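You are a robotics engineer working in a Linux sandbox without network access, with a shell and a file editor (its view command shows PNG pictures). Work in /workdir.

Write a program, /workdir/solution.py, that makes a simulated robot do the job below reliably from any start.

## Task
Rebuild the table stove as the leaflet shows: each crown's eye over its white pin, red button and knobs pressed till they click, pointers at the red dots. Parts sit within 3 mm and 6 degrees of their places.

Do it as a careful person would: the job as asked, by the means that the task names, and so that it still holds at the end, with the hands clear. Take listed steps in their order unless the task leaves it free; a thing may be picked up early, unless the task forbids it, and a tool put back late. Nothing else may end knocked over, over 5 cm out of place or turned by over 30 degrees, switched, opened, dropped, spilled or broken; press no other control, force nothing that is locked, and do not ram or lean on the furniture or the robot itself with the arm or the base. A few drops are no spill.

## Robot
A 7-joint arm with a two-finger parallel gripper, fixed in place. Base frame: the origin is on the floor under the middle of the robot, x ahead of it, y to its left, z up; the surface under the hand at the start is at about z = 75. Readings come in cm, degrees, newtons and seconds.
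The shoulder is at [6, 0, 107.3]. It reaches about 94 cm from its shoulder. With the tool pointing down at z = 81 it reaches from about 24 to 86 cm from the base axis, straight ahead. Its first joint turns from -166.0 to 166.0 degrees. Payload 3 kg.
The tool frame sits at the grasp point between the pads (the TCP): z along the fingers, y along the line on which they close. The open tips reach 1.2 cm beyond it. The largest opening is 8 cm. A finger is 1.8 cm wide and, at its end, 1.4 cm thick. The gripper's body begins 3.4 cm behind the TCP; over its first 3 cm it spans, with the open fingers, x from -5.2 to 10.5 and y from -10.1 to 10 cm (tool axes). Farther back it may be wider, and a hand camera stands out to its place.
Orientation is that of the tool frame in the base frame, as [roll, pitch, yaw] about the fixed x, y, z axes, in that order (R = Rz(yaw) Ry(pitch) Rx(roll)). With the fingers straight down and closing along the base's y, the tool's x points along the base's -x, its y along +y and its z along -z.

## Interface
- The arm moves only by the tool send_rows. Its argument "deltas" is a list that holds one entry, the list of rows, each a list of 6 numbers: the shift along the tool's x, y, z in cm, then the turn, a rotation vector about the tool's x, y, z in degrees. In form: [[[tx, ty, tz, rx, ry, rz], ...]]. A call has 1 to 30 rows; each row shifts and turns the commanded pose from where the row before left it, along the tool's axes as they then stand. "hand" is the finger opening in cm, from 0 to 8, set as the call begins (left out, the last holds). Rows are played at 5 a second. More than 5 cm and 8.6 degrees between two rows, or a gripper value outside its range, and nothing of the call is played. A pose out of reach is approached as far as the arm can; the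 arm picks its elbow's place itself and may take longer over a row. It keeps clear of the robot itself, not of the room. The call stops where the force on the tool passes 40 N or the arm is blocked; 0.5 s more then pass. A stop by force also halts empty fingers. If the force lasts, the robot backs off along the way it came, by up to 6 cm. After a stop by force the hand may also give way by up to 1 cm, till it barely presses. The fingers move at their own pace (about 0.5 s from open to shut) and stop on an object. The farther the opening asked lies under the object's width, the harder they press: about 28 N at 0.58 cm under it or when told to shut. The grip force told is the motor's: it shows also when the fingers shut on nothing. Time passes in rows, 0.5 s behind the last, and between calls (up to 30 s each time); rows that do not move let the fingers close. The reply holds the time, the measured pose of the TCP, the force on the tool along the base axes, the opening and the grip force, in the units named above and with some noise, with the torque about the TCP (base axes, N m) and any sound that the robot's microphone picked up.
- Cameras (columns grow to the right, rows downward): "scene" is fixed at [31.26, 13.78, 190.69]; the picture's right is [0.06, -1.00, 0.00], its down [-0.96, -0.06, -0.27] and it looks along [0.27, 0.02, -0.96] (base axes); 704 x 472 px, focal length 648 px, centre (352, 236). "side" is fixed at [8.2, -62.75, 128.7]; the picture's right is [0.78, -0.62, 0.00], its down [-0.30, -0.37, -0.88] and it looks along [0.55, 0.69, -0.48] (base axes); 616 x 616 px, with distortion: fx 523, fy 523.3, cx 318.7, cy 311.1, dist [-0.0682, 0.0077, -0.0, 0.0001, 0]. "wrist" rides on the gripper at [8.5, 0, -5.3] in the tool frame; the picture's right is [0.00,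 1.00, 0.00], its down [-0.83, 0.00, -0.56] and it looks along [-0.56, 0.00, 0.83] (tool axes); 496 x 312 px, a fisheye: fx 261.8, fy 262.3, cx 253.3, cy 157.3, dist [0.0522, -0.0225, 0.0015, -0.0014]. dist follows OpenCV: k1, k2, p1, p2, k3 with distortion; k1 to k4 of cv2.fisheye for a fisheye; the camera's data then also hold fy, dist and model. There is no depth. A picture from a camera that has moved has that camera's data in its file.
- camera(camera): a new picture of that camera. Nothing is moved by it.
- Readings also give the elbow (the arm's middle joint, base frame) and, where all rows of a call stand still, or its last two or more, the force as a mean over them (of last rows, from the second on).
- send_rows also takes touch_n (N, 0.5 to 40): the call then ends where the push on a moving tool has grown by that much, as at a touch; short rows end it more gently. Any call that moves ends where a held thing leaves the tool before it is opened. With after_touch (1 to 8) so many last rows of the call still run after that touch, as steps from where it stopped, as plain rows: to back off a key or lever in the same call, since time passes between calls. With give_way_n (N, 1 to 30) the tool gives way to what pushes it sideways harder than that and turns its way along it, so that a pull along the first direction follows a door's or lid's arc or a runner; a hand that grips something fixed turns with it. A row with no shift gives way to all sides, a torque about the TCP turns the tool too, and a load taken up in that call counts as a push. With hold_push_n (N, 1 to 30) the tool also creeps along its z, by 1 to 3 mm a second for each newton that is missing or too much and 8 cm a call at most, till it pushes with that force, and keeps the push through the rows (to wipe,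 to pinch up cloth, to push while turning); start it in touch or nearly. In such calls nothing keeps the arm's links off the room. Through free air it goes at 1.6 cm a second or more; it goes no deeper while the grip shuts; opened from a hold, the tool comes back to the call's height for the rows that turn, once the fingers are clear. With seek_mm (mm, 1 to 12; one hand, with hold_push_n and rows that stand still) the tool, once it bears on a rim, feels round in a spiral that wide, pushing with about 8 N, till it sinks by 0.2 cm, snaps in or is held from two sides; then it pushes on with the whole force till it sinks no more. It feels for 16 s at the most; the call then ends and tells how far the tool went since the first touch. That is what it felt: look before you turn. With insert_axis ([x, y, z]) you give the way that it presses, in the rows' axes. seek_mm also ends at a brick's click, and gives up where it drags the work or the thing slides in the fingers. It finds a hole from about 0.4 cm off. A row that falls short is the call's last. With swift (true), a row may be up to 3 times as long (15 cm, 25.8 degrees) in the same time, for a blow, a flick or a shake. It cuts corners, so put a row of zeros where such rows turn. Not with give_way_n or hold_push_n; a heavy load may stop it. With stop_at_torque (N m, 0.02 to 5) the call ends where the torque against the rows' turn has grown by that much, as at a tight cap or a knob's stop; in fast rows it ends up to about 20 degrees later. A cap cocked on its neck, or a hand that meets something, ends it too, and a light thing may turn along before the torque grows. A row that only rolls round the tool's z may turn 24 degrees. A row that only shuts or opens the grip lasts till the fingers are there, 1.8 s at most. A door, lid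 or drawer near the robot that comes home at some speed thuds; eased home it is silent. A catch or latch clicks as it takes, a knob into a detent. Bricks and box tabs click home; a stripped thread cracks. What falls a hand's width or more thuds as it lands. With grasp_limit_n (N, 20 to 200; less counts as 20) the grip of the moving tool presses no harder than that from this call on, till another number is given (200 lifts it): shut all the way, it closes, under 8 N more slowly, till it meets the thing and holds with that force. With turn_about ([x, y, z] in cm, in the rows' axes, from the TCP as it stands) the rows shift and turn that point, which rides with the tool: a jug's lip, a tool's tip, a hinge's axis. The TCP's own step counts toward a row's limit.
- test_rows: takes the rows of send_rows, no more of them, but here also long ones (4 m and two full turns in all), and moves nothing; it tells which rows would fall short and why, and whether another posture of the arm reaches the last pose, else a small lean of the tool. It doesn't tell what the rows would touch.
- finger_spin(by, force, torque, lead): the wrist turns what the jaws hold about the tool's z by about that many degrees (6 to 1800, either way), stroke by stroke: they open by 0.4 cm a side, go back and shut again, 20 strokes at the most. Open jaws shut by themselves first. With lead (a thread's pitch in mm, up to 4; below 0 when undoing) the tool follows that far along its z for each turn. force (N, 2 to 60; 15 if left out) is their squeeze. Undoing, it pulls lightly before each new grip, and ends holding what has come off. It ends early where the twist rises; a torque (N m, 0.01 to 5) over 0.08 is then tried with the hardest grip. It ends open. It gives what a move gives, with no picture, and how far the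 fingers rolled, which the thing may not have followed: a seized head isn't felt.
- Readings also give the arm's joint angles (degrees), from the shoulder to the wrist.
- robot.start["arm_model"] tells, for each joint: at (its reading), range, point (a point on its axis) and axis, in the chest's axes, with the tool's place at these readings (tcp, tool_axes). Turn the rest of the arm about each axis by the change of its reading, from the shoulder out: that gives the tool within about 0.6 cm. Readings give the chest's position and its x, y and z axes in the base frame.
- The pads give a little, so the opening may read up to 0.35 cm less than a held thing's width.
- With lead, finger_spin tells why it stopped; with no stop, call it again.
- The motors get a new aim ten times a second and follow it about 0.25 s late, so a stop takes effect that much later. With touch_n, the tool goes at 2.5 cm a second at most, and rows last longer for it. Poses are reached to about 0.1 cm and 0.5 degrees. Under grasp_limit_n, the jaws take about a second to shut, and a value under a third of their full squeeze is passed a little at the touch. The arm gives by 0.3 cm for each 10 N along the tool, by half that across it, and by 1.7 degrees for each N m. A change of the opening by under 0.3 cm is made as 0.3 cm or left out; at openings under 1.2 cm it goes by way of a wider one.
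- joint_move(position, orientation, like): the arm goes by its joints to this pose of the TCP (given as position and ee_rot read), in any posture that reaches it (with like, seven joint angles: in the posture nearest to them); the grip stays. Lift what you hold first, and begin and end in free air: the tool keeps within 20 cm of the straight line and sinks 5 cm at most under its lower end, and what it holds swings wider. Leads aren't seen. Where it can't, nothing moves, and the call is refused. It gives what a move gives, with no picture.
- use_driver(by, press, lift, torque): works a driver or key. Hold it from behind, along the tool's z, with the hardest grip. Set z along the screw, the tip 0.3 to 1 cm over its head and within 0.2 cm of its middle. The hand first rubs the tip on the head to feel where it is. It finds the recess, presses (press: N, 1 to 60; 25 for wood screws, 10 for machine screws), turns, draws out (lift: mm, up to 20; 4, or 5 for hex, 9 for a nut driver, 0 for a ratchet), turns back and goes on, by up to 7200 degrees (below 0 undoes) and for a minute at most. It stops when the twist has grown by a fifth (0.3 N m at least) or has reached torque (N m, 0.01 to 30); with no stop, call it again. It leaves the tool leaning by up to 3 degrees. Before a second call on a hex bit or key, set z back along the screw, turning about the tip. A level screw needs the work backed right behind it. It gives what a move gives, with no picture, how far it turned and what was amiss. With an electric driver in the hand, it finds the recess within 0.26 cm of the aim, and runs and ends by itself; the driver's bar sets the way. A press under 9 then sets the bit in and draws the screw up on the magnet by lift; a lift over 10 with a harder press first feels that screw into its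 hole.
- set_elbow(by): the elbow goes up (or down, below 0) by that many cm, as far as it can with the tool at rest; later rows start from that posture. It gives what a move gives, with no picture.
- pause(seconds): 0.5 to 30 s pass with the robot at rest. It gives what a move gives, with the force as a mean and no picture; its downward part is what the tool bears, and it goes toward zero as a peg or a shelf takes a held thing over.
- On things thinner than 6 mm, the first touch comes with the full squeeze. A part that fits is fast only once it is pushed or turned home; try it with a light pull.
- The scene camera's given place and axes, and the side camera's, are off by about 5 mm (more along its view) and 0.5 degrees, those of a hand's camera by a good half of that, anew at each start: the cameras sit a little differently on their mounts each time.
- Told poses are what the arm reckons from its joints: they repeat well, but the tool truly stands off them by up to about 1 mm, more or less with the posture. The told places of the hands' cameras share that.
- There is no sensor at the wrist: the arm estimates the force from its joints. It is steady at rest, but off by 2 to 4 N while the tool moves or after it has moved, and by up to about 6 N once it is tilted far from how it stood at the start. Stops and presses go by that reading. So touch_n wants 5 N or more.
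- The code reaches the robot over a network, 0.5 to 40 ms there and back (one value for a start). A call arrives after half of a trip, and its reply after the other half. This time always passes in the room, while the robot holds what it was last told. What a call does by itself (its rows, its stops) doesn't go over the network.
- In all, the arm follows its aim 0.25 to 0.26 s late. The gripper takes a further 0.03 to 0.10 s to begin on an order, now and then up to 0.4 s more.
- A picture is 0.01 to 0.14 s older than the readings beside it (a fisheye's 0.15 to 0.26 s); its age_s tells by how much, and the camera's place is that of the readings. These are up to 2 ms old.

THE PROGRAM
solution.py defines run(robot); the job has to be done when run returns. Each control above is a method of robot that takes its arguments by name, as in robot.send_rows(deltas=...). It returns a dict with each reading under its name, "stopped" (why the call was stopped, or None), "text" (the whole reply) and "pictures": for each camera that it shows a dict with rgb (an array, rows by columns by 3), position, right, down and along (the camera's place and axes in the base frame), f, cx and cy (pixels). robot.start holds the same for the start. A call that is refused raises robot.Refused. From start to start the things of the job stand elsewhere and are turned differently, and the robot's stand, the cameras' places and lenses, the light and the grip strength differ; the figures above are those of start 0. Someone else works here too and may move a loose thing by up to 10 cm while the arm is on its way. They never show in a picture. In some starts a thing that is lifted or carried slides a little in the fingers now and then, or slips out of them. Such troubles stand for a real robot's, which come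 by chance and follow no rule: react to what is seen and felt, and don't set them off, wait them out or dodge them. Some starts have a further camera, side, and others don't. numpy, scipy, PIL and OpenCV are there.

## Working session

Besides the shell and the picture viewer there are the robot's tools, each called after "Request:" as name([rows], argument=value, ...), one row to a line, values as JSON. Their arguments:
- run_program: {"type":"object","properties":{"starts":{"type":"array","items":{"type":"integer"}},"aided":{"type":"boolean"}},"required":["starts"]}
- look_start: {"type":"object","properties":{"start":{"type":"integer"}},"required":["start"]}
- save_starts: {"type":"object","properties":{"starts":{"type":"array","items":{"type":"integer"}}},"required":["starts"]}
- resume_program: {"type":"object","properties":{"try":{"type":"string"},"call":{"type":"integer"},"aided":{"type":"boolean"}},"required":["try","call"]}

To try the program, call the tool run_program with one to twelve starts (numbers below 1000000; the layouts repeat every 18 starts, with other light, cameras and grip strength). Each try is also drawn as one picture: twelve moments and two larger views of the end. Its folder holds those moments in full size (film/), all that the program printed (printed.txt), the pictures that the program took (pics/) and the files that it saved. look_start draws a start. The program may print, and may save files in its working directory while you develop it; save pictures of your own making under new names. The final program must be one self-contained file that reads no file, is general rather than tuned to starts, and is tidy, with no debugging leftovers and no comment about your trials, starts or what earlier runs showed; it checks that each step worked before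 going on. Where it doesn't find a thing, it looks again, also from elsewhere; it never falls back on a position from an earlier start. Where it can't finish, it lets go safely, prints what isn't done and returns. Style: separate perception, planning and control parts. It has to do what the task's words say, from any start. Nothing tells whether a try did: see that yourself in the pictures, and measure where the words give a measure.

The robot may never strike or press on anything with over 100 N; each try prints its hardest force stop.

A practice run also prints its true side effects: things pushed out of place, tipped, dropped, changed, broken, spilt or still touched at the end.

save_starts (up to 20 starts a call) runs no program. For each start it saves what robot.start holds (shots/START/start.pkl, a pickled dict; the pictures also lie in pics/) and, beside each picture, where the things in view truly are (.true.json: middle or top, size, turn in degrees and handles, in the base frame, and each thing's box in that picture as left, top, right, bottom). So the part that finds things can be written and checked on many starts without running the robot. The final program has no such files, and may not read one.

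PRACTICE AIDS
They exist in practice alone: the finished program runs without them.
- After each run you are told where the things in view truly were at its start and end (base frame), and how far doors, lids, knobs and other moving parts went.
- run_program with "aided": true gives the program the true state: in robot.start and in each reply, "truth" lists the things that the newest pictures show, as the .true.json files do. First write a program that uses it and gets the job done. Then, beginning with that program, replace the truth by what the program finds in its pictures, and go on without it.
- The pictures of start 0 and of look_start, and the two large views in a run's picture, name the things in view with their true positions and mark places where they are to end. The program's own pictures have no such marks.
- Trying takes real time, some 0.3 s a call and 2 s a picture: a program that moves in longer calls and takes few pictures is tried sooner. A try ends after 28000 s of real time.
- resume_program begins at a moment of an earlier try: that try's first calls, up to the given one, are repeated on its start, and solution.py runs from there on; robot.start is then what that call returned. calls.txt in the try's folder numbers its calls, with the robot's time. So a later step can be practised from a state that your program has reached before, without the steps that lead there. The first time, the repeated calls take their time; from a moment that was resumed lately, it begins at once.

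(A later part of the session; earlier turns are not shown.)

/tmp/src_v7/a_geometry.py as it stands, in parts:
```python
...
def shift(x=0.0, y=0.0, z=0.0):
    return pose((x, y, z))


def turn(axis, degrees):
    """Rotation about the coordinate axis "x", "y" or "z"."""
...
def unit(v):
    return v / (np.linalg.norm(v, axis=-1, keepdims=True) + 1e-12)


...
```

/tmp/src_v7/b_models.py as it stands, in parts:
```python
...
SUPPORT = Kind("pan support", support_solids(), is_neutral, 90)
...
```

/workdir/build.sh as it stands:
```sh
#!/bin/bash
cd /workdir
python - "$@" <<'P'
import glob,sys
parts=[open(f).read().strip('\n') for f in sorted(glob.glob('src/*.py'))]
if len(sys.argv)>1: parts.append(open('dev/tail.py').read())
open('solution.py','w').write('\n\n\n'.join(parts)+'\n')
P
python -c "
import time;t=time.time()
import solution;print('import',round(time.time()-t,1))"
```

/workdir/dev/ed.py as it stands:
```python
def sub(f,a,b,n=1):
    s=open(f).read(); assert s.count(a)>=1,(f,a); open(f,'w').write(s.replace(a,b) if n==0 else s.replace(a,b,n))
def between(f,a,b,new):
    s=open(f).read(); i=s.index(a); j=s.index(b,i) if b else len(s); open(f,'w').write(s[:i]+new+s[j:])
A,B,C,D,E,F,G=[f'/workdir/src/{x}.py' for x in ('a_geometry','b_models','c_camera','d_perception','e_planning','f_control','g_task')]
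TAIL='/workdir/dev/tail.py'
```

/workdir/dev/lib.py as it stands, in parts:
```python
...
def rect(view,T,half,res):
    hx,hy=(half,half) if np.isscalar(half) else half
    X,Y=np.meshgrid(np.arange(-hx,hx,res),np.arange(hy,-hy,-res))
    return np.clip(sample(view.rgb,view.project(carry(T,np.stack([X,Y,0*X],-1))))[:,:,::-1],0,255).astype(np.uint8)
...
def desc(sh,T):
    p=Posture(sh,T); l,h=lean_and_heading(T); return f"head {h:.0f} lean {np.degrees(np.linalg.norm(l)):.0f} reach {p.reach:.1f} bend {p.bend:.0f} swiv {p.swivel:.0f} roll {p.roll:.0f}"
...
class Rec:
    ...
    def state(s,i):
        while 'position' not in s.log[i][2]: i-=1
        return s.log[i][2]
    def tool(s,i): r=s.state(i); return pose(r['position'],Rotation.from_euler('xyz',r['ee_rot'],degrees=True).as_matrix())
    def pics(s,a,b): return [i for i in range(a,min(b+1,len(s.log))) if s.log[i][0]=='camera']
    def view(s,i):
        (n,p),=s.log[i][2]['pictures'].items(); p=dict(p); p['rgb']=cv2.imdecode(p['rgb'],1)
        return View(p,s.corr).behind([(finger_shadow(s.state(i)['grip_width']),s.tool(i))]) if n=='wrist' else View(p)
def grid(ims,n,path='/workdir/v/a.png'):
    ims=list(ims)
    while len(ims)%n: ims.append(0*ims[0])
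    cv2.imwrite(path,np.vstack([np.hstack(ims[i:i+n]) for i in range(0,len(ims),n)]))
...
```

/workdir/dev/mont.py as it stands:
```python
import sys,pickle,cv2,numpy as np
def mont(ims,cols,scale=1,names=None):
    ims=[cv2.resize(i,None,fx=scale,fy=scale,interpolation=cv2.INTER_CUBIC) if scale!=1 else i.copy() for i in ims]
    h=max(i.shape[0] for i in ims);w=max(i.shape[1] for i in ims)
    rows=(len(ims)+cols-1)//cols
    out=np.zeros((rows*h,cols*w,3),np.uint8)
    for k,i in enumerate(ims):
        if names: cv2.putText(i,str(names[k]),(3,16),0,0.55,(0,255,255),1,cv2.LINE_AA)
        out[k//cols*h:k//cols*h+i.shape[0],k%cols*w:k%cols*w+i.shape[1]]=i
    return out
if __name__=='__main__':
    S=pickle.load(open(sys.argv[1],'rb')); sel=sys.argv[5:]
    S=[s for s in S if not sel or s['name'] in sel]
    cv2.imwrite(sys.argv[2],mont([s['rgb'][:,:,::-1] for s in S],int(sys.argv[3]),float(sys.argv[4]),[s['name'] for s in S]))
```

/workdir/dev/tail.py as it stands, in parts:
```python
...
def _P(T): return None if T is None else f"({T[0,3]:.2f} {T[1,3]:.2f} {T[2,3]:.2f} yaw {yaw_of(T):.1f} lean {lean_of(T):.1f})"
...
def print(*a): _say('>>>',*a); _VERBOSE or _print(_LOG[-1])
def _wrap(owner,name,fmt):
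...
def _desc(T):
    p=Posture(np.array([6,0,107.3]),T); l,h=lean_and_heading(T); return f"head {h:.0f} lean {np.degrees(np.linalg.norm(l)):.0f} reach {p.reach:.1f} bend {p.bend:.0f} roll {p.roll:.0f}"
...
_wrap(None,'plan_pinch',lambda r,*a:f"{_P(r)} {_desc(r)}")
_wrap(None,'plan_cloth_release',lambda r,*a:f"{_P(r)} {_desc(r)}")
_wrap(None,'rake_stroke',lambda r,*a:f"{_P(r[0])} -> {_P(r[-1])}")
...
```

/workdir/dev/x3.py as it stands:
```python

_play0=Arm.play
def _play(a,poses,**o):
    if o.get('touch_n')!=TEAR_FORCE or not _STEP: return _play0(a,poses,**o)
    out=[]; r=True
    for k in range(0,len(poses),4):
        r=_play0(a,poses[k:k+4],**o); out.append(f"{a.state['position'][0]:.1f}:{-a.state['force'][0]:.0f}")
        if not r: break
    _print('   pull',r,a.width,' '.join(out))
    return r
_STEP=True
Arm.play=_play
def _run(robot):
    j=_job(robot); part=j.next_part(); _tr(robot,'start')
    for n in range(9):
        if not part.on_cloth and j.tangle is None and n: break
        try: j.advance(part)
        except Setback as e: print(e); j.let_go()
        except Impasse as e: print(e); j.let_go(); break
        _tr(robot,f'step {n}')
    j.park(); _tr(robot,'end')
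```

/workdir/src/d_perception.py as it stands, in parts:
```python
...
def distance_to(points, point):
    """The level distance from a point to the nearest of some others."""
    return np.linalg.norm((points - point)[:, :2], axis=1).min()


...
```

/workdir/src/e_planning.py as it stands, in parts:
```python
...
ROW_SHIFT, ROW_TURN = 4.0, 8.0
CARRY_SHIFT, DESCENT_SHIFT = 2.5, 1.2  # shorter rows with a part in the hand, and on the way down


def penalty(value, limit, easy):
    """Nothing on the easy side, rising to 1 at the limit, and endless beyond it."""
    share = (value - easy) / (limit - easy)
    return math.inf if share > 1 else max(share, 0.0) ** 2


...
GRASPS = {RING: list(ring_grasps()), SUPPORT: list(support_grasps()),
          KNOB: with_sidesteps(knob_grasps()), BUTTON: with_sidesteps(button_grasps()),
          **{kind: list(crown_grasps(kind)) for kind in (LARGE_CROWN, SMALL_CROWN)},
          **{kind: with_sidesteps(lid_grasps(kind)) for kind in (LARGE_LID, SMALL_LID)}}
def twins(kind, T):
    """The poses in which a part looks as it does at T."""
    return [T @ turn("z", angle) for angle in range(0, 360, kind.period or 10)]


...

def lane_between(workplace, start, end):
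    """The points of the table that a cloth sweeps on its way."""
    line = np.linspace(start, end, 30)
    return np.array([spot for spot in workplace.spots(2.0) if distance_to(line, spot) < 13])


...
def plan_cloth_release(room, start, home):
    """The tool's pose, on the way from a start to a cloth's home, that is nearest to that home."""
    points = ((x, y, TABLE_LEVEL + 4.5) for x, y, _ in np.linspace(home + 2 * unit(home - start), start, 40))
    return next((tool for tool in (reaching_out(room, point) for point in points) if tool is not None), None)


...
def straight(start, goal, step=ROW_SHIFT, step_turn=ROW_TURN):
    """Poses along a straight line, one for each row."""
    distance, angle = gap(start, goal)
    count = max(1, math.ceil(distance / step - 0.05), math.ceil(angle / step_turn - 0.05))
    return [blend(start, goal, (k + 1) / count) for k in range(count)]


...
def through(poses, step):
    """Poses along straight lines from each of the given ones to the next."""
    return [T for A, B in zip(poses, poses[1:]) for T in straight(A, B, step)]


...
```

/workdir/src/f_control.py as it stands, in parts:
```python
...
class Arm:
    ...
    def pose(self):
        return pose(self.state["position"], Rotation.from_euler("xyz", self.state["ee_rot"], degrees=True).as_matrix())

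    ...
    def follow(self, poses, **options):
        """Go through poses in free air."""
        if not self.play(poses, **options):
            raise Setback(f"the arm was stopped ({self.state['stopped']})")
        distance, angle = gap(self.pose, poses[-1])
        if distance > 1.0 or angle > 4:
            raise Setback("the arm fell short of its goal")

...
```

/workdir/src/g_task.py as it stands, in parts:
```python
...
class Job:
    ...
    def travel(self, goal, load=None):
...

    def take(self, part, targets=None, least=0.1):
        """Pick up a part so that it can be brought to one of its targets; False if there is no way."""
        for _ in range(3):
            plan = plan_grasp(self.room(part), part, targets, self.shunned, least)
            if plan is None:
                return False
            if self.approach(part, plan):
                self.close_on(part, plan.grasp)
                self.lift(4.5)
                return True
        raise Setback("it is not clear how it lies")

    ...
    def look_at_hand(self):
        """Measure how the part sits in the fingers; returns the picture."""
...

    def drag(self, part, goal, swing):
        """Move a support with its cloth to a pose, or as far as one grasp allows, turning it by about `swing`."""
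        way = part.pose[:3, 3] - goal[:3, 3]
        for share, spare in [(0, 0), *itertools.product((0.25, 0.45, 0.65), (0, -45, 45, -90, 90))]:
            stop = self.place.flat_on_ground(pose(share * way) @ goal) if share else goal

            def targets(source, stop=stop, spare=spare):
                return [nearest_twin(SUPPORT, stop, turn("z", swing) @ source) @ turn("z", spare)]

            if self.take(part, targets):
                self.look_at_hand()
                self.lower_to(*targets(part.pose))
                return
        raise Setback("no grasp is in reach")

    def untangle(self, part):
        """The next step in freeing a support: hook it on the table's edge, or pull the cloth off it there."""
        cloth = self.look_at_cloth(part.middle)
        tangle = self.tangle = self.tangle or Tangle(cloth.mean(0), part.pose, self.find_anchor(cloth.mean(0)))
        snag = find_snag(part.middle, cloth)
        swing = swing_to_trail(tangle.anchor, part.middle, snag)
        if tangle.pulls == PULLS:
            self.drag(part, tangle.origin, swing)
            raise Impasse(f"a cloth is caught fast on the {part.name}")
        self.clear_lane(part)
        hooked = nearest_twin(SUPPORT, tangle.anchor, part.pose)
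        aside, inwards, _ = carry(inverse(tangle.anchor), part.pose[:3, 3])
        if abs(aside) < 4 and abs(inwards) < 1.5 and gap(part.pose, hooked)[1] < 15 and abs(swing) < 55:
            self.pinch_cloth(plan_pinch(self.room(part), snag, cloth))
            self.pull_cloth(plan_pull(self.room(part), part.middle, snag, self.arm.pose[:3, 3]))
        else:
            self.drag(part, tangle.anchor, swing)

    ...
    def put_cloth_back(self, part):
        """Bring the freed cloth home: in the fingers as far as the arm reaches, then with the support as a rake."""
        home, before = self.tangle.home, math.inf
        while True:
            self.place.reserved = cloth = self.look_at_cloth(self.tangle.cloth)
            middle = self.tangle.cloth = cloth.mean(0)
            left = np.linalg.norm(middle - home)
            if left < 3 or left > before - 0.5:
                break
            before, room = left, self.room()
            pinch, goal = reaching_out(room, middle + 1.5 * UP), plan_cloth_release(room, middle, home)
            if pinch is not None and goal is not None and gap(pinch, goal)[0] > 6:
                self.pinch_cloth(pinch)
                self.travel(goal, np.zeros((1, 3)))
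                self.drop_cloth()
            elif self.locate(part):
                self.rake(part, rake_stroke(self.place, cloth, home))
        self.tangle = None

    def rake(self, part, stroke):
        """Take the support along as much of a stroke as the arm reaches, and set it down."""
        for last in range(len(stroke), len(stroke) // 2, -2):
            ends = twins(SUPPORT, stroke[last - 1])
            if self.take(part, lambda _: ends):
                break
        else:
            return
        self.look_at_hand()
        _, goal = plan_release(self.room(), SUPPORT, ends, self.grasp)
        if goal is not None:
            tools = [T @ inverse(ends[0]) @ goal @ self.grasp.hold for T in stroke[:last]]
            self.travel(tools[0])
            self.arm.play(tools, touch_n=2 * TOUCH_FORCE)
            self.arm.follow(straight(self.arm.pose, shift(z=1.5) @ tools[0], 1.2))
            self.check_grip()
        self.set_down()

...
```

```bash
cd /workdir && grep -v "  fit in\|  identify\|  refit\|turn in\|is_home" runs/050_start7/log.txt | cut -c1-190 | grep -v NONE
```

```text
#8 t402 examine left pan support at [79.7 51.1 77.1] -> True (79.41 50.48 75.72 yaw 57.8 lean 7.0)
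#14 t409 look_at_cloth [91.1 52.9 76.7] area 346 home None
#20 t418 find_table_edge 0.87 (23.56 52.01 74.91 yaw -89.9 lean 0.0) [-0.00 0.97 -0.07 | -0.0 0.0 0.1]
#20 t418 find_snag [ 7.2 -0.1  0. ]
#20 t418 swing_to_trail 1
#20 t418 plan_grasp left pan support cost 1.0 [4.74 4.74 4.16 | -11.8 28.4 43.9] head -166 lean 26 reach 69.0 bend 36 roll -138
#32 t435 find_in_hand score 0.75 change [-0.06 0.07 0.03 | 0.4 -0.3 -0.3] width 0.67
#40 t452 advance ==== left pan support False
#49 t461 examine left pan support at [40.3 51.7 77.1] -> True (40.32 51.74 75.09 yaw 134.8 lean 0.1)
#55 t471 look_at_cloth [53.6 53.3 76.7] area 417 home [91.1 52.9 76.7]
#55 t471 find_snag [ 7. -2.  0.]
#55 t471 swing_to_trail 17
#55 t471 plan_grasp left pan support cost 0.0 [4.63 4.63 3.95 | 0.0 0.0 45.0] head -0 lean 0 reach 57.6 bend 37 roll 52
#63 t481    ! stopped in row 4: the force on the tool changed by as much a None [46.9, 51.77, 81.17] [-0.2, -1.4, 2.0] 2.03 
#64 t482    ! stopped in row 4: the force on the tool changed by as much a None [46.9, 51.75, 81.05] [-1.8, -1.1, -0.3] 2.03 
#64 t482 >>> the hand met something on its way down
#75 t494 examine left pan support at [40.3 51.7 77.1] -> True (40.33 51.73 75.11 yaw -45.2 lean 0.1)
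#81 t504 look_at_cloth [53.5 53.4 76.7] area 418 home [91.1 52.9 76.7]
#81 t504 find_snag [ 7.1 -1.5  0. ]
#81 t504 swing_to_trail 13
#81 t504 plan_grasp left pan support cost 0.2 [4.68 4.68 4.07 | -4.7 11.4 44.8] head -0 lean 12 reach 60.5 bend 51 roll 42
#88 t514    ! stopped in row 4: the force on the tool changed by as much a None [47.11, 51.71, 81.17] [-0.7, -2.5, 2.3] 2.05 
#89 t515    ! stopped in row 3: the force on the tool changed by as much a None [47.02, 51.73, 81.16] [-2.8, -1.5, 2.8] 2.05 
#89 t515 >>> the hand met something on its way down
#100 t527 examine left pan support at [40.3 51.7 77.1] -> True (40.32 51.71 75.09 yaw -45.1 lean 0.2)
#106 t538 look_at_cloth [53.5 53.3 76.7] area 418 home [91.1 52.9 76.7]
#106 t538 find_snag [ 7.  -1.7  0. ]
#106 t538 swing_to_trail 14
#106 t538 plan_grasp left pan support cost 0.0 [4.66 4.66 4.02 | -2.4 5.7 45.0] head 90 lean 6 reach 61.2 bend 48 roll -27
#118 t554 find_in_hand score 0.57 change [0.04 0.00 0.08 | 0.0 -0.1 0.5] width 0.67
#123 t565    ! stopped in row 16: the force on the tool changed by as much  None [22.01, 56.77, 77.17] [-0.6, -0.3, -0.8] 0.67 
#125 t568 advance ==== left pan support False
#134 t577 examine left pan support at [26.9 52.2 76.2] -> True (27.53 52.34 74.27 yaw 90.7 lean 14.4)
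#140 t587 look_at_cloth [35.6 58.4 76.7] area 302 home [91.1 52.9 76.7]
#140 t587 find_snag [6.3 3.6 0. ]
#140 t587 swing_to_trail -30
#140 t587 plan_pinch (40.27 56.01 77.00 yaw -90.0 lean 180.0) head 0 lean 0 reach 57.7 bend 35 roll 59
#144 t598    ! stopped in row 21: the force on the tool changed by as much  None [40.46, 56.11, 76.51] [-1.4, 0.3, 0.7] 6.99 
#146 t606 pinch_up [40.48, 56.13, 76.5] [-0.8, -1.7, 9.4] width 0.55
#146 t606 plan_pull 7 (37.35 56.97 77.88 yaw 0.0 lean 180.0) head -119 lean 0 reach 56.9 bend 35 roll -180 -> (55.35 56.97 77.88 yaw 0.0 lean 180.0) head -131 lean 0 reach 67.1 bend 51 roll 
#168 t636    ! stopped in row 2: the force on the tool passed its limit at  None [47.02, 57.06, 77.8] [1.0, -2.6, 1.2] 0.29 
#171 t639 advance ==== left pan support False
#180 t648 examine left pan support at [27.  52.3 76.2] -> True (27.62 51.21 74.10 yaw 0.0 lean 12.0)
#183 t654 look_at_cloth [44.9 53.3 76.7] area 284 home [91.1 52.9 76.7]
#183 t654 plan_cloth_release (75.77 53.04 79.50 yaw -142.8 lean 147.0) head -143 lean 33 reach 70.6 bend 23 roll -180
#187 t665    ! stopped in row 21: the force on the tool changed by as much  None [44.9, 53.41, 77.83] [-0.4, -1.6, 1.3] 6.99 
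#189 t670 pinch_up [45.04, 53.37, 76.87] [1.0, -2.3, 7.6] width 0.34
#199 t686 look_at_cloth [73.2 55.6 76.7] area 358 home [91.1 52.9 76.7]
#199 t686 plan_cloth_release (74.70 55.37 79.50 yaw -141.1 lean 141.0) head -141 lean 39 reach 70.5 bend 14 roll -180
#205 t696 examine left pan support at [27.2 51.2 76.1] -> True (27.63 51.23 74.13 yaw 0.0 lean 12.1)
#205 t696 rake_stroke (53.94 58.49 77.09 yaw -8.6 lean 7.0) -> (83.02 54.11 75.89 yaw -8.6 lean 7.0)
#205 t696 plan_grasp left pan support cost 1.4 [4.75 4.75 4.17 | -14.1 34.1 43.5] head 132 lean 45 reach 58.9 bend 69 roll -21
#217 t713 find_in_hand score 0.68 change [-0.01 0.06 0.07 | 0.3 -0.2 -0.3] width 0.67
#223 t740 plan_set_down (42.26 55.62 75.00 yaw -60.0 lean 0.0) head -15 lean 36 reach 67.1 bend 75 roll 44
#229 t754    ! stopped in row 11: the force on the tool changed by as much  None [48.8, 53.93, 80.42] [-2.9, -0.1, 1.1] 0.67 
#239 t764 look_at_cloth [82.5 54.2 76.7] area 410 home [91.1 52.9 76.7]
#239 t764 plan_cloth_release fmt TypeError("'NoneType' object is not subscriptable")
#245 t773 examine left pan support at [42.3 55.6 77. ] -> True (42.57 55.20 75.75 yaw 33.7 lean 7.0)
#245 t773 rake_stroke (61.55 57.47 77.09 yaw -8.8 lean 7.0) -> (82.30 54.26 75.89 yaw -8.8 lean 7.0)
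#245 t773 plan_grasp left pan support cost 1.4 [4.75 4.75 4.17 | -14.1 34.1 43.5] head -13 lean 32 reach 68.1 bend 79 roll 49
#256 t790 find_in_hand score 0.82 change [-0.00 -0.05 0.06 | -0.1 0.1 0.6] width 0.67
#263 t816 plan_set_down (42.26 55.62 75.00 yaw -60.0 lean 0.0) head -16 lean 36 reach 66.9 bend 75 roll 45
#269 t830    ! stopped in row 12: the force on the tool changed by as much  None [48.74, 53.9, 80.41] [-0.5, 0.0, 0.1] 0.67 
#276 t839 look_at_cloth [84.  53.8 76.7] area 419 home [91.1 52.9 76.7]
#276 t839 plan_cloth_release fmt TypeError("'NoneType' object is not subscriptable")
#282 t848 examine left pan support at [42.3 55.7 77. ] -> True (42.70 55.58 75.71 yaw 30.0 lean 4.8)
#282 t848 rake_stroke (63.30 56.46 77.09 yaw -7.3 lean 7.0) -> (82.05 54.06 75.89 yaw -7.3 lean 7.0)
#282 t848 plan_grasp left pan support cost 1.4 [4.75 4.75 4.17 | -14.1 34.1 43.5] head -15 lean 31 reach 66.0 bend 71 roll 46
#294 t866 find_in_hand score 0.85 change [0.01 -0.07 0.06 | -0.0 -0.1 0.1] width 0.67
#300 t890 plan_set_down (42.26 55.62 75.00 yaw -60.0 lean 0.0) head -15 lean 36 reach 66.9 bend 75 roll 44
#306 t904    ! stopped in row 11: the force on the tool changed by as much  None [48.65, 53.84, 80.42] [-1.9, -2.0, 0.9] 0.67 
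#313 t913 look_at_cloth [84.  53.8 76.7] area 416 home [91.1 52.9 76.7]
#313 t913 advance ==== left pan support False
#316 t920 cpu 42
```

View /workdir/runs/050_start7/film.png

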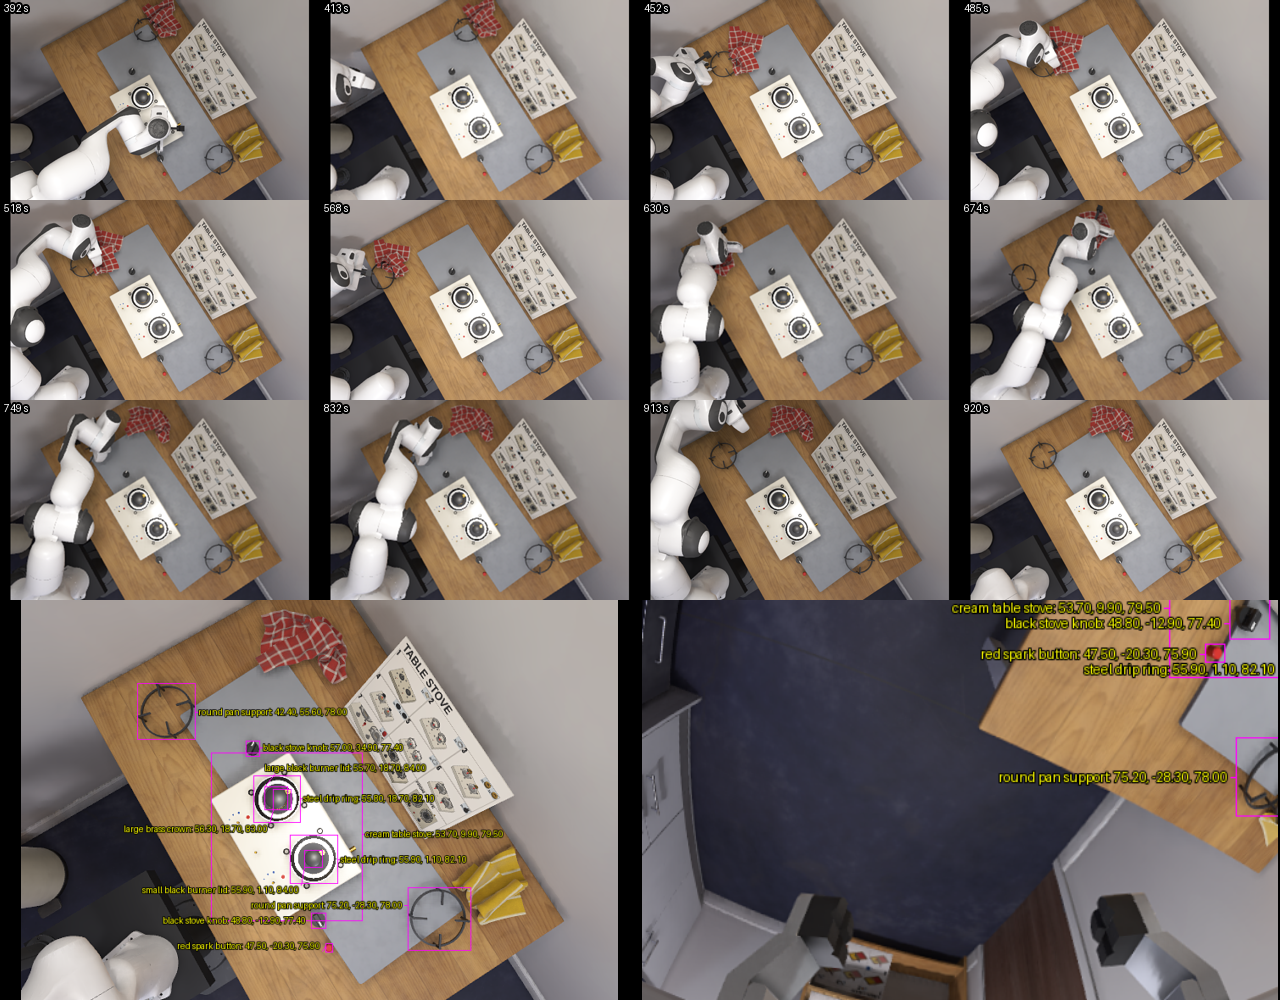

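```bash
cd /workdir && python - <<'P'
exec(open('dev/lib.py').read())
r=Rec('050_start7')
for i in r.pics(170,316):
    t=r.log[i][2].get('truth',[])
    print(i,r.state(i)['clock'],[(x['name'][:9],x['centre'][:2]) for x in t if 'knob' in x['name'] and x['centre'][1]>20 or 'towel' in x['name'] or 'board' in x['name']])
for i in list(range(218,225))+list(range(257,264))+list(range(295,301)):
    n,k,o=r.log[i]
    if n!='camera': print(i,len(k['deltas'][0]),k.get('touch_n'),o['position'],o['force'],desc(np.array([6,0,107.3]),r.tool(i)))
ims=[]
for i in (14,199,239,276):
    im=rect(r.view(i),shift(84,53,76.7)@turn('z',-90),(22,22),0.11).copy(); cv2.circle(im,(200,200-64),5,(0,255,0),-1); ims.append(im)
grid(ims,4)
P
```

```text
172 639.4 [('black sto', [60.5, 34.6]), ('red tea t', [45.2, 52.9])]
177 644.3 [('black sto', [60.5, 34.6]), ('red tea t', [45.2, 52.8])]
180 648.3 [('black sto', [60.5, 34.6]), ('red tea t', [45.2, 52.8])]
183 653.5 [('black sto', [60.5, 34.6]), ('red tea t', [45.2, 52.8]), ('grey stov', [65.7, 11.0])]
199 685.8 [('black sto', [60.5, 34.6]), ('grey stov', [65.7, 11.0]), ('red tea t', [74.2, 54.3])]
202 691.7 [('black sto', [60.5, 34.6])]
205 695.7 [('black sto', [60.5, 34.6])]
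210 704.4 [('black sto', [60.5, 34.6])]
217 713.3 [('black sto', [60.5, 34.6])]
236 762.2 [('black sto', [57.0, 34.9])]
239 764.5 [('black sto', [57.0, 34.9]), ('red tea t', [84.7, 52.8])]
242 768.7 [('black sto', [57.0, 34.9])]
245 772.8 [('black sto', [57.0, 34.9])]
250 781.9 [('black sto', [57.0, 34.9]), ('red tea t', [84.7, 52.8])]
256 790.1 [('black sto', [57.0, 34.9]), ('red tea t', [84.7, 52.8])]
276 839.4 [('black sto', [57.0, 34.9]), ('red tea t', [86.4, 52.4])]
279 843.7 [('black sto', [57.0, 34.9])]
282 847.7 [('black sto', [57.0, 34.9])]
287 857.1 [('black sto', [57.0, 34.9]), ('red tea t', [86.4, 52.4])]
294 866.2 [('black sto', [57.0, 34.9]), ('red tea t', [86.4, 52.4])]
313 913.2 [('black sto', [57.0, 34.9]), ('red tea t', [86.5, 52.4])]
314 913.2 [('black sto', [57.0, 34.9]), ('red tea t', [86.5, 52.4])]
316 919.7 [('black sto', [57.0, 34.9])]
218 1 None [22.09, 55.94, 84.2] [-1.1, -0.6, -2.2] head 132 lean 45 reach 57.6 bend 73 swiv 29 roll -24
219 17 None [49.13, 54.48, 85.61] [-1.2, -2.3, -2.5] head -145 lean 31 reach 60.6 bend 15 swiv 9 roll -170
220 4 None [49.08, 54.32, 81.73] [-1.9, -0.7, -0.3] head -145 lean 31 reach 64.7 bend 20 swiv 3 roll -164
221 30 12.0 [69.25, 51.64, 81.74] [-0.5, -2.0, -0.4] head -145 lean 31 reach 64.7 bend 13 swiv 8 roll -186
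222 11 12.0 [76.9, 50.52, 80.58] [-1.8, -2.0, -0.6] head -145 lean 31 reach 70.2 bend 25 swiv 6 roll -189
223 24 None [49.19, 54.39, 83.34] [-1.2, -0.8, -1.9] head -145 lean 31 reach 63.3 bend 18 swiv 6 roll -167
224 1 None [49.11, 54.43, 85.91] [-0.4, -0.8, -3.3] head -145 lean 31 reach 60.6 bend 15 swiv 10 roll -171
257 1 None [48.83, 54.42, 85.68] [-0.3, -2.6, -3.1] head -13 lean 31 reach 67.8 bend 82 swiv 12 roll 51
258 30 None [55.32, 53.74, 89.36] [-2.4, -3.0, -2.2] head 176 lean 23 reach 57.0 bend 19 swiv 5 roll -135
259 6 None [56.62, 53.43, 85.92] [-1.7, -2.4, -2.3] head -146 lean 31 reach 56.2 bend 4 swiv 4 roll -171
260 4 None [56.65, 53.49, 81.69] [-2.5, -2.3, -2.4] head -146 lean 32 reach 62.1 bend 11 swiv 20 roll -187
261 30 12.0 [76.71, 50.31, 80.55] [-1.7, -2.0, -1.3] head -146 lean 32 reach 69.9 bend 24 swiv 6 roll -187
262 1 12.0 [77.44, 50.14, 80.56] [-1.7, -1.6, -2.2] head -146 lean 31 reach 70.4 bend 25 swiv 6 roll -187
263 18 None [56.68, 53.34, 83.29] [-0.7, -1.1, -2.1] head -146 lean 31 reach 59.9 bend 9 swiv 23 roll -190
295 1 None [48.78, 54.0, 85.8] [-0.2, -0.8, -1.8] head -15 lean 31 reach 65.6 bend 74 swiv 15 roll 48
296 30 None [56.85, 52.63, 89.35] [-2.0, -2.1, -2.3] head 177 lean 24 reach 57.1 bend 19 swiv 8 roll -142
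297 6 None [58.48, 52.35, 85.94] [-0.6, -2.5, -1.3] head -144 lean 31 reach 56.5 bend 4 swiv 0 roll -171
298 4 None [58.46, 52.33, 81.74] [-1.3, -2.5, -1.7] head -144 lean 31 reach 60.2 bend 8 swiv 31 roll -140
299 28 12.0 [77.32, 49.99, 80.51] [-1.1, -1.9, -0.4] head -144 lean 32 reach 70.3 bend 25 swiv 7 roll -191
300 16 None [58.61, 52.24, 83.44] [-0.7, -1.9, -2.6] head -144 lean 31 reach 57.3 bend 3 swiv 8 roll -164
```

View /workdir/v/a.png

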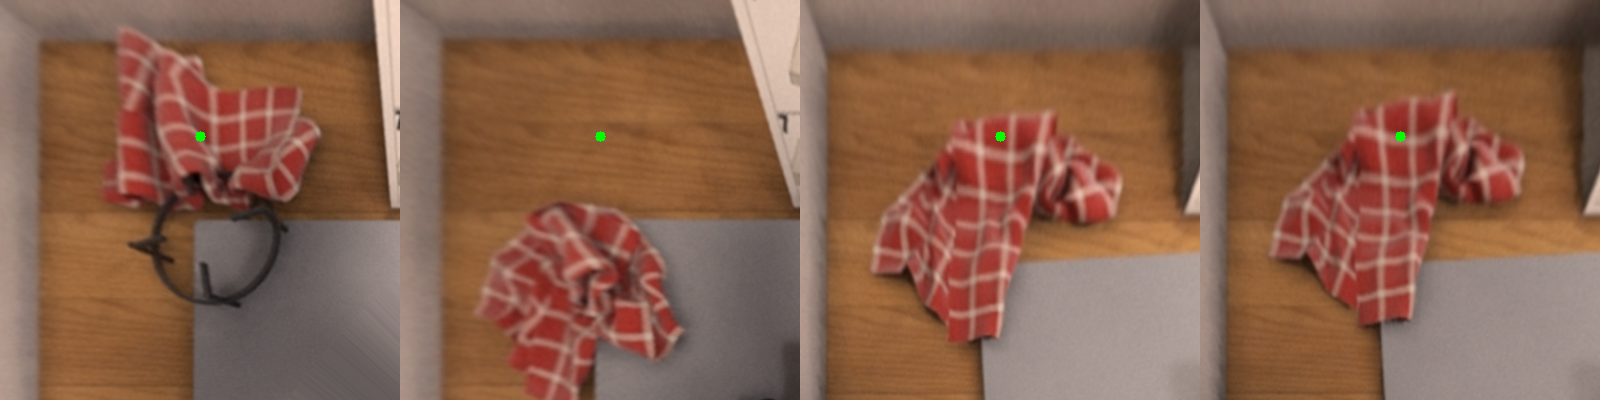

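```bash
cd /workdir && python - <<'P'
exec(open('dev/ed.py').read())
sub(G,"self.travel(goal, np.zeros((1, 3)))","self.travel(goal, HANGING_CLOTH)")
sub(E,"def penalty(","HANGING_CLOTH = np.array([(0, 0, 20.0)])  # the hem of a pinched cloth, in the tool's frame\n\n\ndef penalty(")
sub(E,"and on the way down\n\n\nHANGING","and on the way down\nHANGING")
sub(E,"np.linspace(home + 2 * unit(home - start), start, 40)","np.linspace(home, start, 40)")
sub(G,"            self.arm.follow(straight(self.arm.pose, shift(z=1.5) @ tools[0], 1.2))\n",
"""            self.arm.follow(through([self.arm.pose, shift(z=3) @ self.arm.pose, shift(z=3) @ tools[0]], 1.2))
""")
sub(G,"def take(self, part, targets=None, least=0.1):","def take(self, part, targets=None, least=0.1, barred=()):")
sub(G,"part, targets, self.shunned, least)","part, targets, [*self.shunned, *barred], least)")
sub(G,"def drag(self, part, goal, swing):","def drag(self, part, cloth, goal, swing):")
sub(G,"""        way = part.pose[:3, 3] - goal[:3, 3]
        for share, spare""","""        way, covered = part.pose[:3, 3] - goal[:3, 3], grasps_under(cloth, part.pose)
        for share, spare""")
sub(G,"            if self.take(part, targets):\n                self.look_at_hand()","            if self.take(part, targets, barred=covered):\n                self.look_at_hand()")
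sub(G,"self.drag(part, tangle.origin, swing)","self.drag(part, cloth, tangle.origin, swing)")
sub(G,"self.drag(part, tangle.anchor, swing)","self.drag(part, cloth, tangle.anchor, swing)")
sub(E,"def lane_between",'''def grasps_under(cloth, support):
    """The tool's poses for those grasps of a support that a cloth is in the way of."""
    tools = (T @ grasp.take for T in twins(SUPPORT, support) for grasp in GRASPS[SUPPORT][::2])
    return [tool for tool in tools if distance_to(cloth, tool[:3, 3]) < 1.5]


def lane_between''')
sub(TAIL,"_wrap(None,'plan_cloth_release',lambda r,*a:f\"{_P(r)} {_desc(r)}\")","_wrap(None,'plan_cloth_release',lambda r,*a:r is not None and f\"{_P(r)} {_desc(r)}\")")
P
sed -i 's/^_STEP=True/_STEP=False/' dev/x3.py; python dev/mk.py dev/x3.py 029_start15@269 029_start2@386 029_start7@253
```

```text
(no output)
```

Request:
resume_program(try="029_start7", call=253, aided=true)

```text
start 7: the program ran to its end; ended at 876 s after 244 calls; force stops 2, the hardest at 40 N; side effects: linen towel was pushed out of place; picture: runs/051_start7/film.png
truly, at the start (base frame, cm): cream table stove middle [55.6, 9.8, 79.5], turned -93.0 degrees; steel drip ring middle [56.5, 46.0, 76.9], turned -90.0 degrees; large brass crown middle [77.4, 34.4, 77.2], turned -115.0 degrees; large black burner lid middle [68.2, 34.6, 76.9], turned -90.0 degrees; round pan support middle [79.6, 50.6, 78.0], turned -122.0 degrees; steel drip ring middle [56.9, -25.7, 76.9], turned 89.0 degrees; small brass crown middle [77.4, -12.4, 77.2], turned -65.0 degrees; small black burner lid middle [68.2, -12.6, 76.9], turned -90.0 degrees; round pan support middle [75.3, -28.6, 78.0], turned -81.0 degrees; black stove knob middle [60.5,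 34.6, 77.4], turned -60.0 degrees; black stove knob middle [49.7, -12.6, 77.4], turned 176.0 degrees; red spark button middle [47.5, -20.3, 75.9], turned 180.0 degrees
truly, at the end (base frame, cm): cream table stove middle [56.8, 9.5, 79.5], turned -94.0 degrees; steel drip ring middle [59.5, 18.1, 82.1], turned 167.0 degrees; large brass crown middle [60.0, 18.1, 83.0], turned -94.0 degrees; large black burner lid middle [59.4, 18.2, 84.0], turned -9.0 degrees; round pan support middle [90.0, 55.1, 77.3], turned 56.0 degrees; steel drip ring middle [58.4, 0.5, 82.1], turned 169.0 degrees; small brass crown middle [58.9, 0.6, 83.0], turned -93.0 degrees; small black burner lid middle [58.3, 0.6, 84.0], turned -28.0 degrees; round pan support middle [46.0, 47.4, 77.4], turned 109.0 degrees; black stove knob middle [63.9, 34.2, 77.4], turned -63.0 degrees; black stove knob middle [50.6, -12.3, 77.4], turned 173.0 degrees; red spark button middle [47.5, -20.3, 75.9], turned 180.0 degrees
state 029_start7@253
#1 start [('round ', [79.6, 50.6, 78.0], -122.0, 7), ('grey s', [65.7, 11.0, 75.6], -90.0, 0)]
#40 step 0 [('round ', [40.4, 51.6, 77.4], -135.0, 0), ('red te', [52.0, 52.5, 76.7], None, None)]
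#73 step 1 [('round ', [27.0, 52.1, 76.4], -90.0, 14), ('red te', [34.9, 57.4, 76.1], None, None)]
#109 step 2 [('round ', [27.1, 51.6, 76.5], -93.0, 14), ('red te', [36.2, 56.7, 76.6], None, None)]
#137 t650 >>> the arm fell short of its goal
#140 step 3 [('round ', [49.0, 49.1, 78.1], -101.0, 9), ('round ', [75.3, -29.7, 78.0], -85.0, 7), ('red te', [56.0, 54.8, 77.4], None, None)]
#175 t742 >>> the arm was stopped (stopped in row 9: the force on the tool passed its limit at 40 N (the readings are from after the stop); the commanded pose is now the measured one)
#178 step 4 [('round ', [71.5, 48.6, 78.5], 53.0, 180), ('round ', [75.3, -29.7, 78.0], -85.0, 7), ('red te', [74.3, 48.0, 79.8], None, None)]
#242 step 5 [('round ', [90.0, 55.1, 77.3], 56.0, 180), ('round ', [46.0, 47.4, 77.4], 109.0, 0), ('red te', [92.4, 54.4, 78.1], None, None), ('grey s', [67.9, 10.3, 75.6], -93.0, 0)]
#244 end [('round ', [90.0, 55.1, 77.3], 56.0, 180), ('round ', [46.0, 47.4, 77.4], 109.0, 0)]
```

```bash
cd /workdir && grep -v "  fit in\|  identify\|  refit\|turn in\|is_home" runs/051_start7/log.txt | cut -c1-190 | grep -v NONE | sed -n 14,60p; python - <<'P'
exec(open('dev/lib.py').read())
r=Rec('051_start7')
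for i in list(range(92,110))+list(range(126,140)):
    n,k,o=r.log[i]
    if n!='camera': print(i,len(k['deltas'][0]) if 'deltas' in k else n,k.get('touch_n'),o['position'],o['force'],o['grip_width'],str(o['stopped'])[:40],o['joint angles'])
P
```

```text
#65 t486 find_in_hand score 0.59 change [0.03 -0.03 0.08 | -0.0 -0.2 0.2] width 0.67
#70 t498    ! stopped in row 16: the force on the tool changed by as much  None [22.09, 56.73, 77.2] [-0.7, -1.5, -0.4] 0.67 
#72 t501 advance ==== left pan support False
#90 t525 examine left pan support at [27.  52.1 76.3] -> True (27.51 52.17 74.24 yaw 0.2 lean 14.3)
#96 t543 look_at_cloth [36.7 58.3 76.7] area 338 home [91.1 52.9 76.7]
#96 t543 find_snag [5.9 4.2 0. ]
#96 t543 swing_to_trail -36
#96 t543 plan_pinch (39.74 56.14 77.00 yaw -3.0 lean 180.0) head 0 lean 0 reach 57.5 bend 35 roll 59
#100 t556    ! stopped in row 21: the force on the tool changed by as much  None [39.75, 56.24, 76.57] [-2.3, -1.1, 2.5] 6.99 
#102 t564 pinch_up [39.79, 56.31, 76.6] [-2.2, 1.3, 7.7] width 0.55
#102 t564 plan_pull 7 (36.91 57.65 77.88 yaw 0.0 lean 180.0) head -118 lean 0 reach 57.3 bend 36 roll -180 -> (54.91 57.65 77.88 yaw 0.0 lean 180.0) head -130 lean 0 reach 67.4 bend 52 roll 
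#105 t577    ! stopped in row 23: the force on the tool passed its limit at None [38.46, 58.12, 77.75] [-7.5, -0.8, 4.4] 0.44 
#108 t581 advance ==== left pan support False
#117 t590 examine left pan support at [27.  52.2 76.2] -> True (27.64 51.67 74.26 yaw -3.6 lean 14.0)
#123 t601 look_at_cloth [36.  58.  76.7] area 293 home [91.1 52.9 76.7]
#123 t601 find_snag [6.4 3.4 0. ]
#123 t601 swing_to_trail -28
#123 t601 plan_pinch (40.20 54.81 77.00 yaw 90.0 lean 180.0) head 0 lean 0 reach 56.6 bend 34 roll 58
#127 t613    ! stopped in row 19: the force on the tool changed by as much  None [40.21, 54.88, 77.51] [-0.6, -1.4, 4.1] 6.99 
#129 t618 pinch_up [40.22, 54.88, 76.73] [-2.0, -1.3, 7.0] width 0.47
#129 t618 plan_pull 7 (37.57 56.05 77.88 yaw 0.0 lean 180.0) head -119 lean 0 reach 56.2 bend 34 roll -180 -> (55.57 56.09 77.88 yaw 0.0 lean 180.0) head -131 lean 0 reach 66.6 bend 50 roll 
#137 t650 >>> the arm fell short of its goal
#147 t662 examine left pan support at [27.2 51.7 76.2] -> False (27.64 51.67 74.26 yaw -3.6 lean 14.0)
#150 t675 find_stove 0.67 (55.79 9.73 80.62 yaw -93.7 lean 4.1)
#154 t685 draw_in 19 [18.9, -31.2, 2.9, 142.0, 1.6, 69.1, 75.0]
#157 t689 take_stock left pan support (48.98 49.94 75.27 yaw -10.7 lean 8.8); right pan support (75.25 -29.24 75.51 yaw 4.9 lean 7.6); left knob (63.91 34.35 76.20 yaw -64.6 lean 0.2); right
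#157 t689 candidates left pan support [[75.3, -29.5, 77.5], [49.0, 49.6, 77.3]]
#163 t708 examine left pan support at [ 75.3 -29.5  77.5] -> True (75.31 -29.26 75.75 yaw 5.0 lean 7.2)
#166 t716 look_at_cloth [55.2 55.2 76.7] area 270 home [91.1 52.9 76.7]
#166 t716 plan_cloth_release (75.45 53.89 79.50 yaw -142.2 lean 144.0) head -142 lean 36 reach 70.5 bend 18 roll -180
#170 t730    ! stopped in row 18: the force on the tool changed by as much  None [55.34, 55.22, 78.82] [0.6, -1.3, 3.7] 6.99 
#172 t735 pinch_up [55.34, 55.29, 78.71] [-0.4, 0.1, 7.8] width 0.74
#175 t742    ! stopped in row 9: the force on the tool passed its limit at  None [75.98, 54.07, 90.92] [0.2, -2.3, 6.3] 0.4 
#175 t742 >>> the arm was stopped (stopped in row 9: the force on the tool passed its limit at 40 N (the readings are from after the stop); the commanded pose is now the measured one)
#186 t763 examine left pan support at [ 75.3 -29.5  77.8] -> True (75.33 -29.27 75.72 yaw 5.0 lean 7.2)
#192 t776 look_at_cloth [76.1 49.5 76.7] area 272 home [91.1 52.9 76.7]
#192 t776 plan_cloth_release (78.79 50.14 79.50 yaw -145.4 lean 141.0) head -145 lean 39 reach 70.7 bend 15 roll -180
#198 t787 examine left pan support at [ 75.4 -29.5  77.7] -> True (75.34 -29.31 75.70 yaw 4.9 lean 6.5)
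#198 t787 rake_stroke (60.40 46.00 77.09 yaw 12.7 lean 7.0) -> (82.93 51.08 75.89 yaw 12.7 lean 7.0)
#198 t787 plan_grasp left pan support cost 2.4 [4.75 4.75 4.17 | -42.1 -17.4 -129.5] head -42 lean 32 reach 63.9 bend 17 roll 28
#210 t804 find_in_hand score 0.70 change [-0.01 -0.04 0.01 | -0.3 -0.1 -0.4] width 0.67
#217 t830 plan_set_down (46.62 47.59 75.00 yaw -75.0 lean 0.0) head 151 lean 36 reach 61.5 bend 65 roll -137
#232 t854 look_at_cloth [94.5 57.8 76.7] area 317 home [91.1 52.9 76.7]
#232 t854 plan_cloth_release False
#238 t863 examine left pan support at [46.7 47.6 77. ] -> True (45.96 47.55 75.10 yaw -70.9 lean 0.1)
#238 t863 rake_stroke (105.72 73.55 75.89 yaw -125.4 lean 7.0) -> (96.40 60.43 75.89 yaw -125.4 lean 7.0)
#241 t870 look_at_cloth [94.5 57.8 76.7] area 316 home [91.1 52.9 76.7]
92 3 None [51.42, 52.09, 106.63] [-0.2, -0.5, 0.0] 8.0 None [52.5, 33.0, -8.6, 71.2, 13.0, 84.8, -137.2]
94 4 None [53.69, 53.63, 111.39] [-2.2, -1.0, -0.1] 8.0 None [56.6, 32.6, -12.4, 66.5, 6.9, 81.6, -119.6]
95 3 None [53.67, 53.65, 111.41] [-2.4, -1.1, -0.2] 8.0 None [56.7, 32.5, -12.4, 66.6, 6.9, 81.5, -119.7]
97 4 None [53.67, 53.65, 111.41] [-2.4, -1.2, -0.1] 6.99 None [56.7, 32.5, -12.4, 66.6, 6.9, 81.5, -119.7]
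98 21 None [39.71, 56.1, 87.63] [-0.1, -1.8, 1.0] 6.99 None [90.1, 38.0, -35.0, 102.0, 28.1, 48.9, 42.0]
99 5 None [39.72, 56.22, 81.98] [-1.5, -2.6, 0.9] 6.99 None [88.4, 44.1, -32.5, 101.0, 32.3, 44.5, 39.4]
100 25 7.0 [39.75, 56.24, 76.57] [-2.3, -1.1, 2.5] 6.99 stopped in row 21: the force on the tool [85.3, 49.7, -28.5, 99.0, 34.7, 40.1, 38.1]
101 6 None [39.79, 56.26, 76.53] [-1.7, -1.4, 7.7] 6.99 None [85.2, 49.7, -28.2, 99.1, 34.9, 39.6, 37.8]
102 6 None [39.79, 56.31, 76.6] [-2.2, 1.3, 7.7] 0.55 None [85.3, 49.8, -28.4, 98.8, 34.2, 40.0, 38.3]
103 4 None [36.9, 57.49, 77.5] [1.2, -1.4, -0.3] 0.53 None [88.3, 48.2, -28.7, 100.2, 33.2, 40.4, 41.5]
104 30 35.0 [36.58, 57.78, 77.87] [-7.8, -1.7, 2.1] 0.57 None [47.5, 44.1, 15.4, 101.1, -17.4, 37.3, -161.1]
105 30 35.0 [38.46, 58.12, 77.75] [-7.5, -0.8, 4.4] 0.44 stopped in row 23: the force on the tool [44.4, 46.8, 17.9, 96.8, -18.0, 40.6, -167.5]
106 3 None [37.25, 58.06, 77.78] [-0.4, -1.7, 1.3] 0.42 None [45.0, 45.8, 17.9, 98.8, -18.5, 39.5, -166.0]
107 4 None [37.16, 58.04, 77.77] [-3.1, -0.2, 1.4] 5.02 None [45.0, 45.7, 17.9, 98.9, -18.5, 39.4, -165.8]
108 4 None [37.18, 58.08, 85.7] [-0.5, -2.1, 1.7] 5.05 None [42.3, 37.2, 21.5, 100.7, -16.4, 46.3, -166.9]
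126 5 None [40.22, 54.74, 82.03] [-1.4, -1.5, 1.7] 6.99 None [68.2, 37.2, -10.8, 104.9, 10.3, 38.8, 51.0]
127 25 7.0 [40.21, 54.88, 77.51] [-0.6, -1.4, 4.1] 6.99 stopped in row 19: the force on the tool [68.5, 42.9, -10.8, 103.0, 12.6, 35.5, 50.1]
128 6 None [40.24, 54.86, 77.42] [2.2, -0.4, 7.3] 6.99 None [68.4, 43.0, -10.8, 102.9, 12.6, 35.5, 50.1]
129 6 None [40.22, 54.88, 76.73] [-2.0, -1.3, 7.0] 0.47 None [68.4, 43.9, -10.6, 102.7, 12.6, 34.7, 50.1]
130 4 None [37.54, 55.84, 77.45] [1.6, -3.2, 1.7] 0.47 None [70.9, 42.3, -10.6, 104.2, 12.2, 34.8, 52.8]
131 30 35.0 [37.56, 56.1, 77.8] [-0.4, -0.9, 1.4] 0.46 None [29.6, 48.5, 33.3, 102.1, -38.8, 41.3, -148.7]
132 30 35.0 [43.32, 56.25, 77.85] [-4.2, -0.6, 4.3] 0.46 None [27.2, 52.8, 33.6, 93.9, -38.2, 45.3, -158.1]
133 30 35.0 [48.58, 56.52, 77.87] [-16.9, 0.7, 6.4] 0.47 None [27.1, 57.4, 32.7, 84.1, -36.1, 49.6, -160.3]
134 30 35.0 [54.03, 56.83, 77.92] [-27.2, 3.4, 7.8] 0.47 None [28.0, 63.5, 31.8, 71.0, -33.8, 55.1, -163.3]
135 1 35.0 [54.15, 56.88, 77.94] [-29.3, 3.2, 6.1] 0.47 None [28.1, 63.8, 31.8, 70.3, -33.7, 55.5, -163.5]
136 4 None [53.7, 57.26, 78.34] [-3.3, 4.7, 4.4] 4.9 None [28.3, 63.4, 32.1, 70.5, -33.2, 55.9, -162.3]
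137 4 None [55.31, 56.28, 85.73] [-2.1, -1.8, -2.5] 4.98 None [25.8, 56.3, 34.1, 72.4, -32.2, 60.6, -165.2]
138 4 None [55.32, 56.3, 85.76] [-2.3, -1.9, -2.6] 5.99 None [25.9, 56.3, 34.1, 72.4, -32.2, 60.6, -165.2]
139 4 None [55.28, 56.28, 89.83] [-0.5, -2.0, 0.7] 5.99 None [25.2, 53.0, 35.4, 72.4, -30.9, 63.9, -165.8]
```

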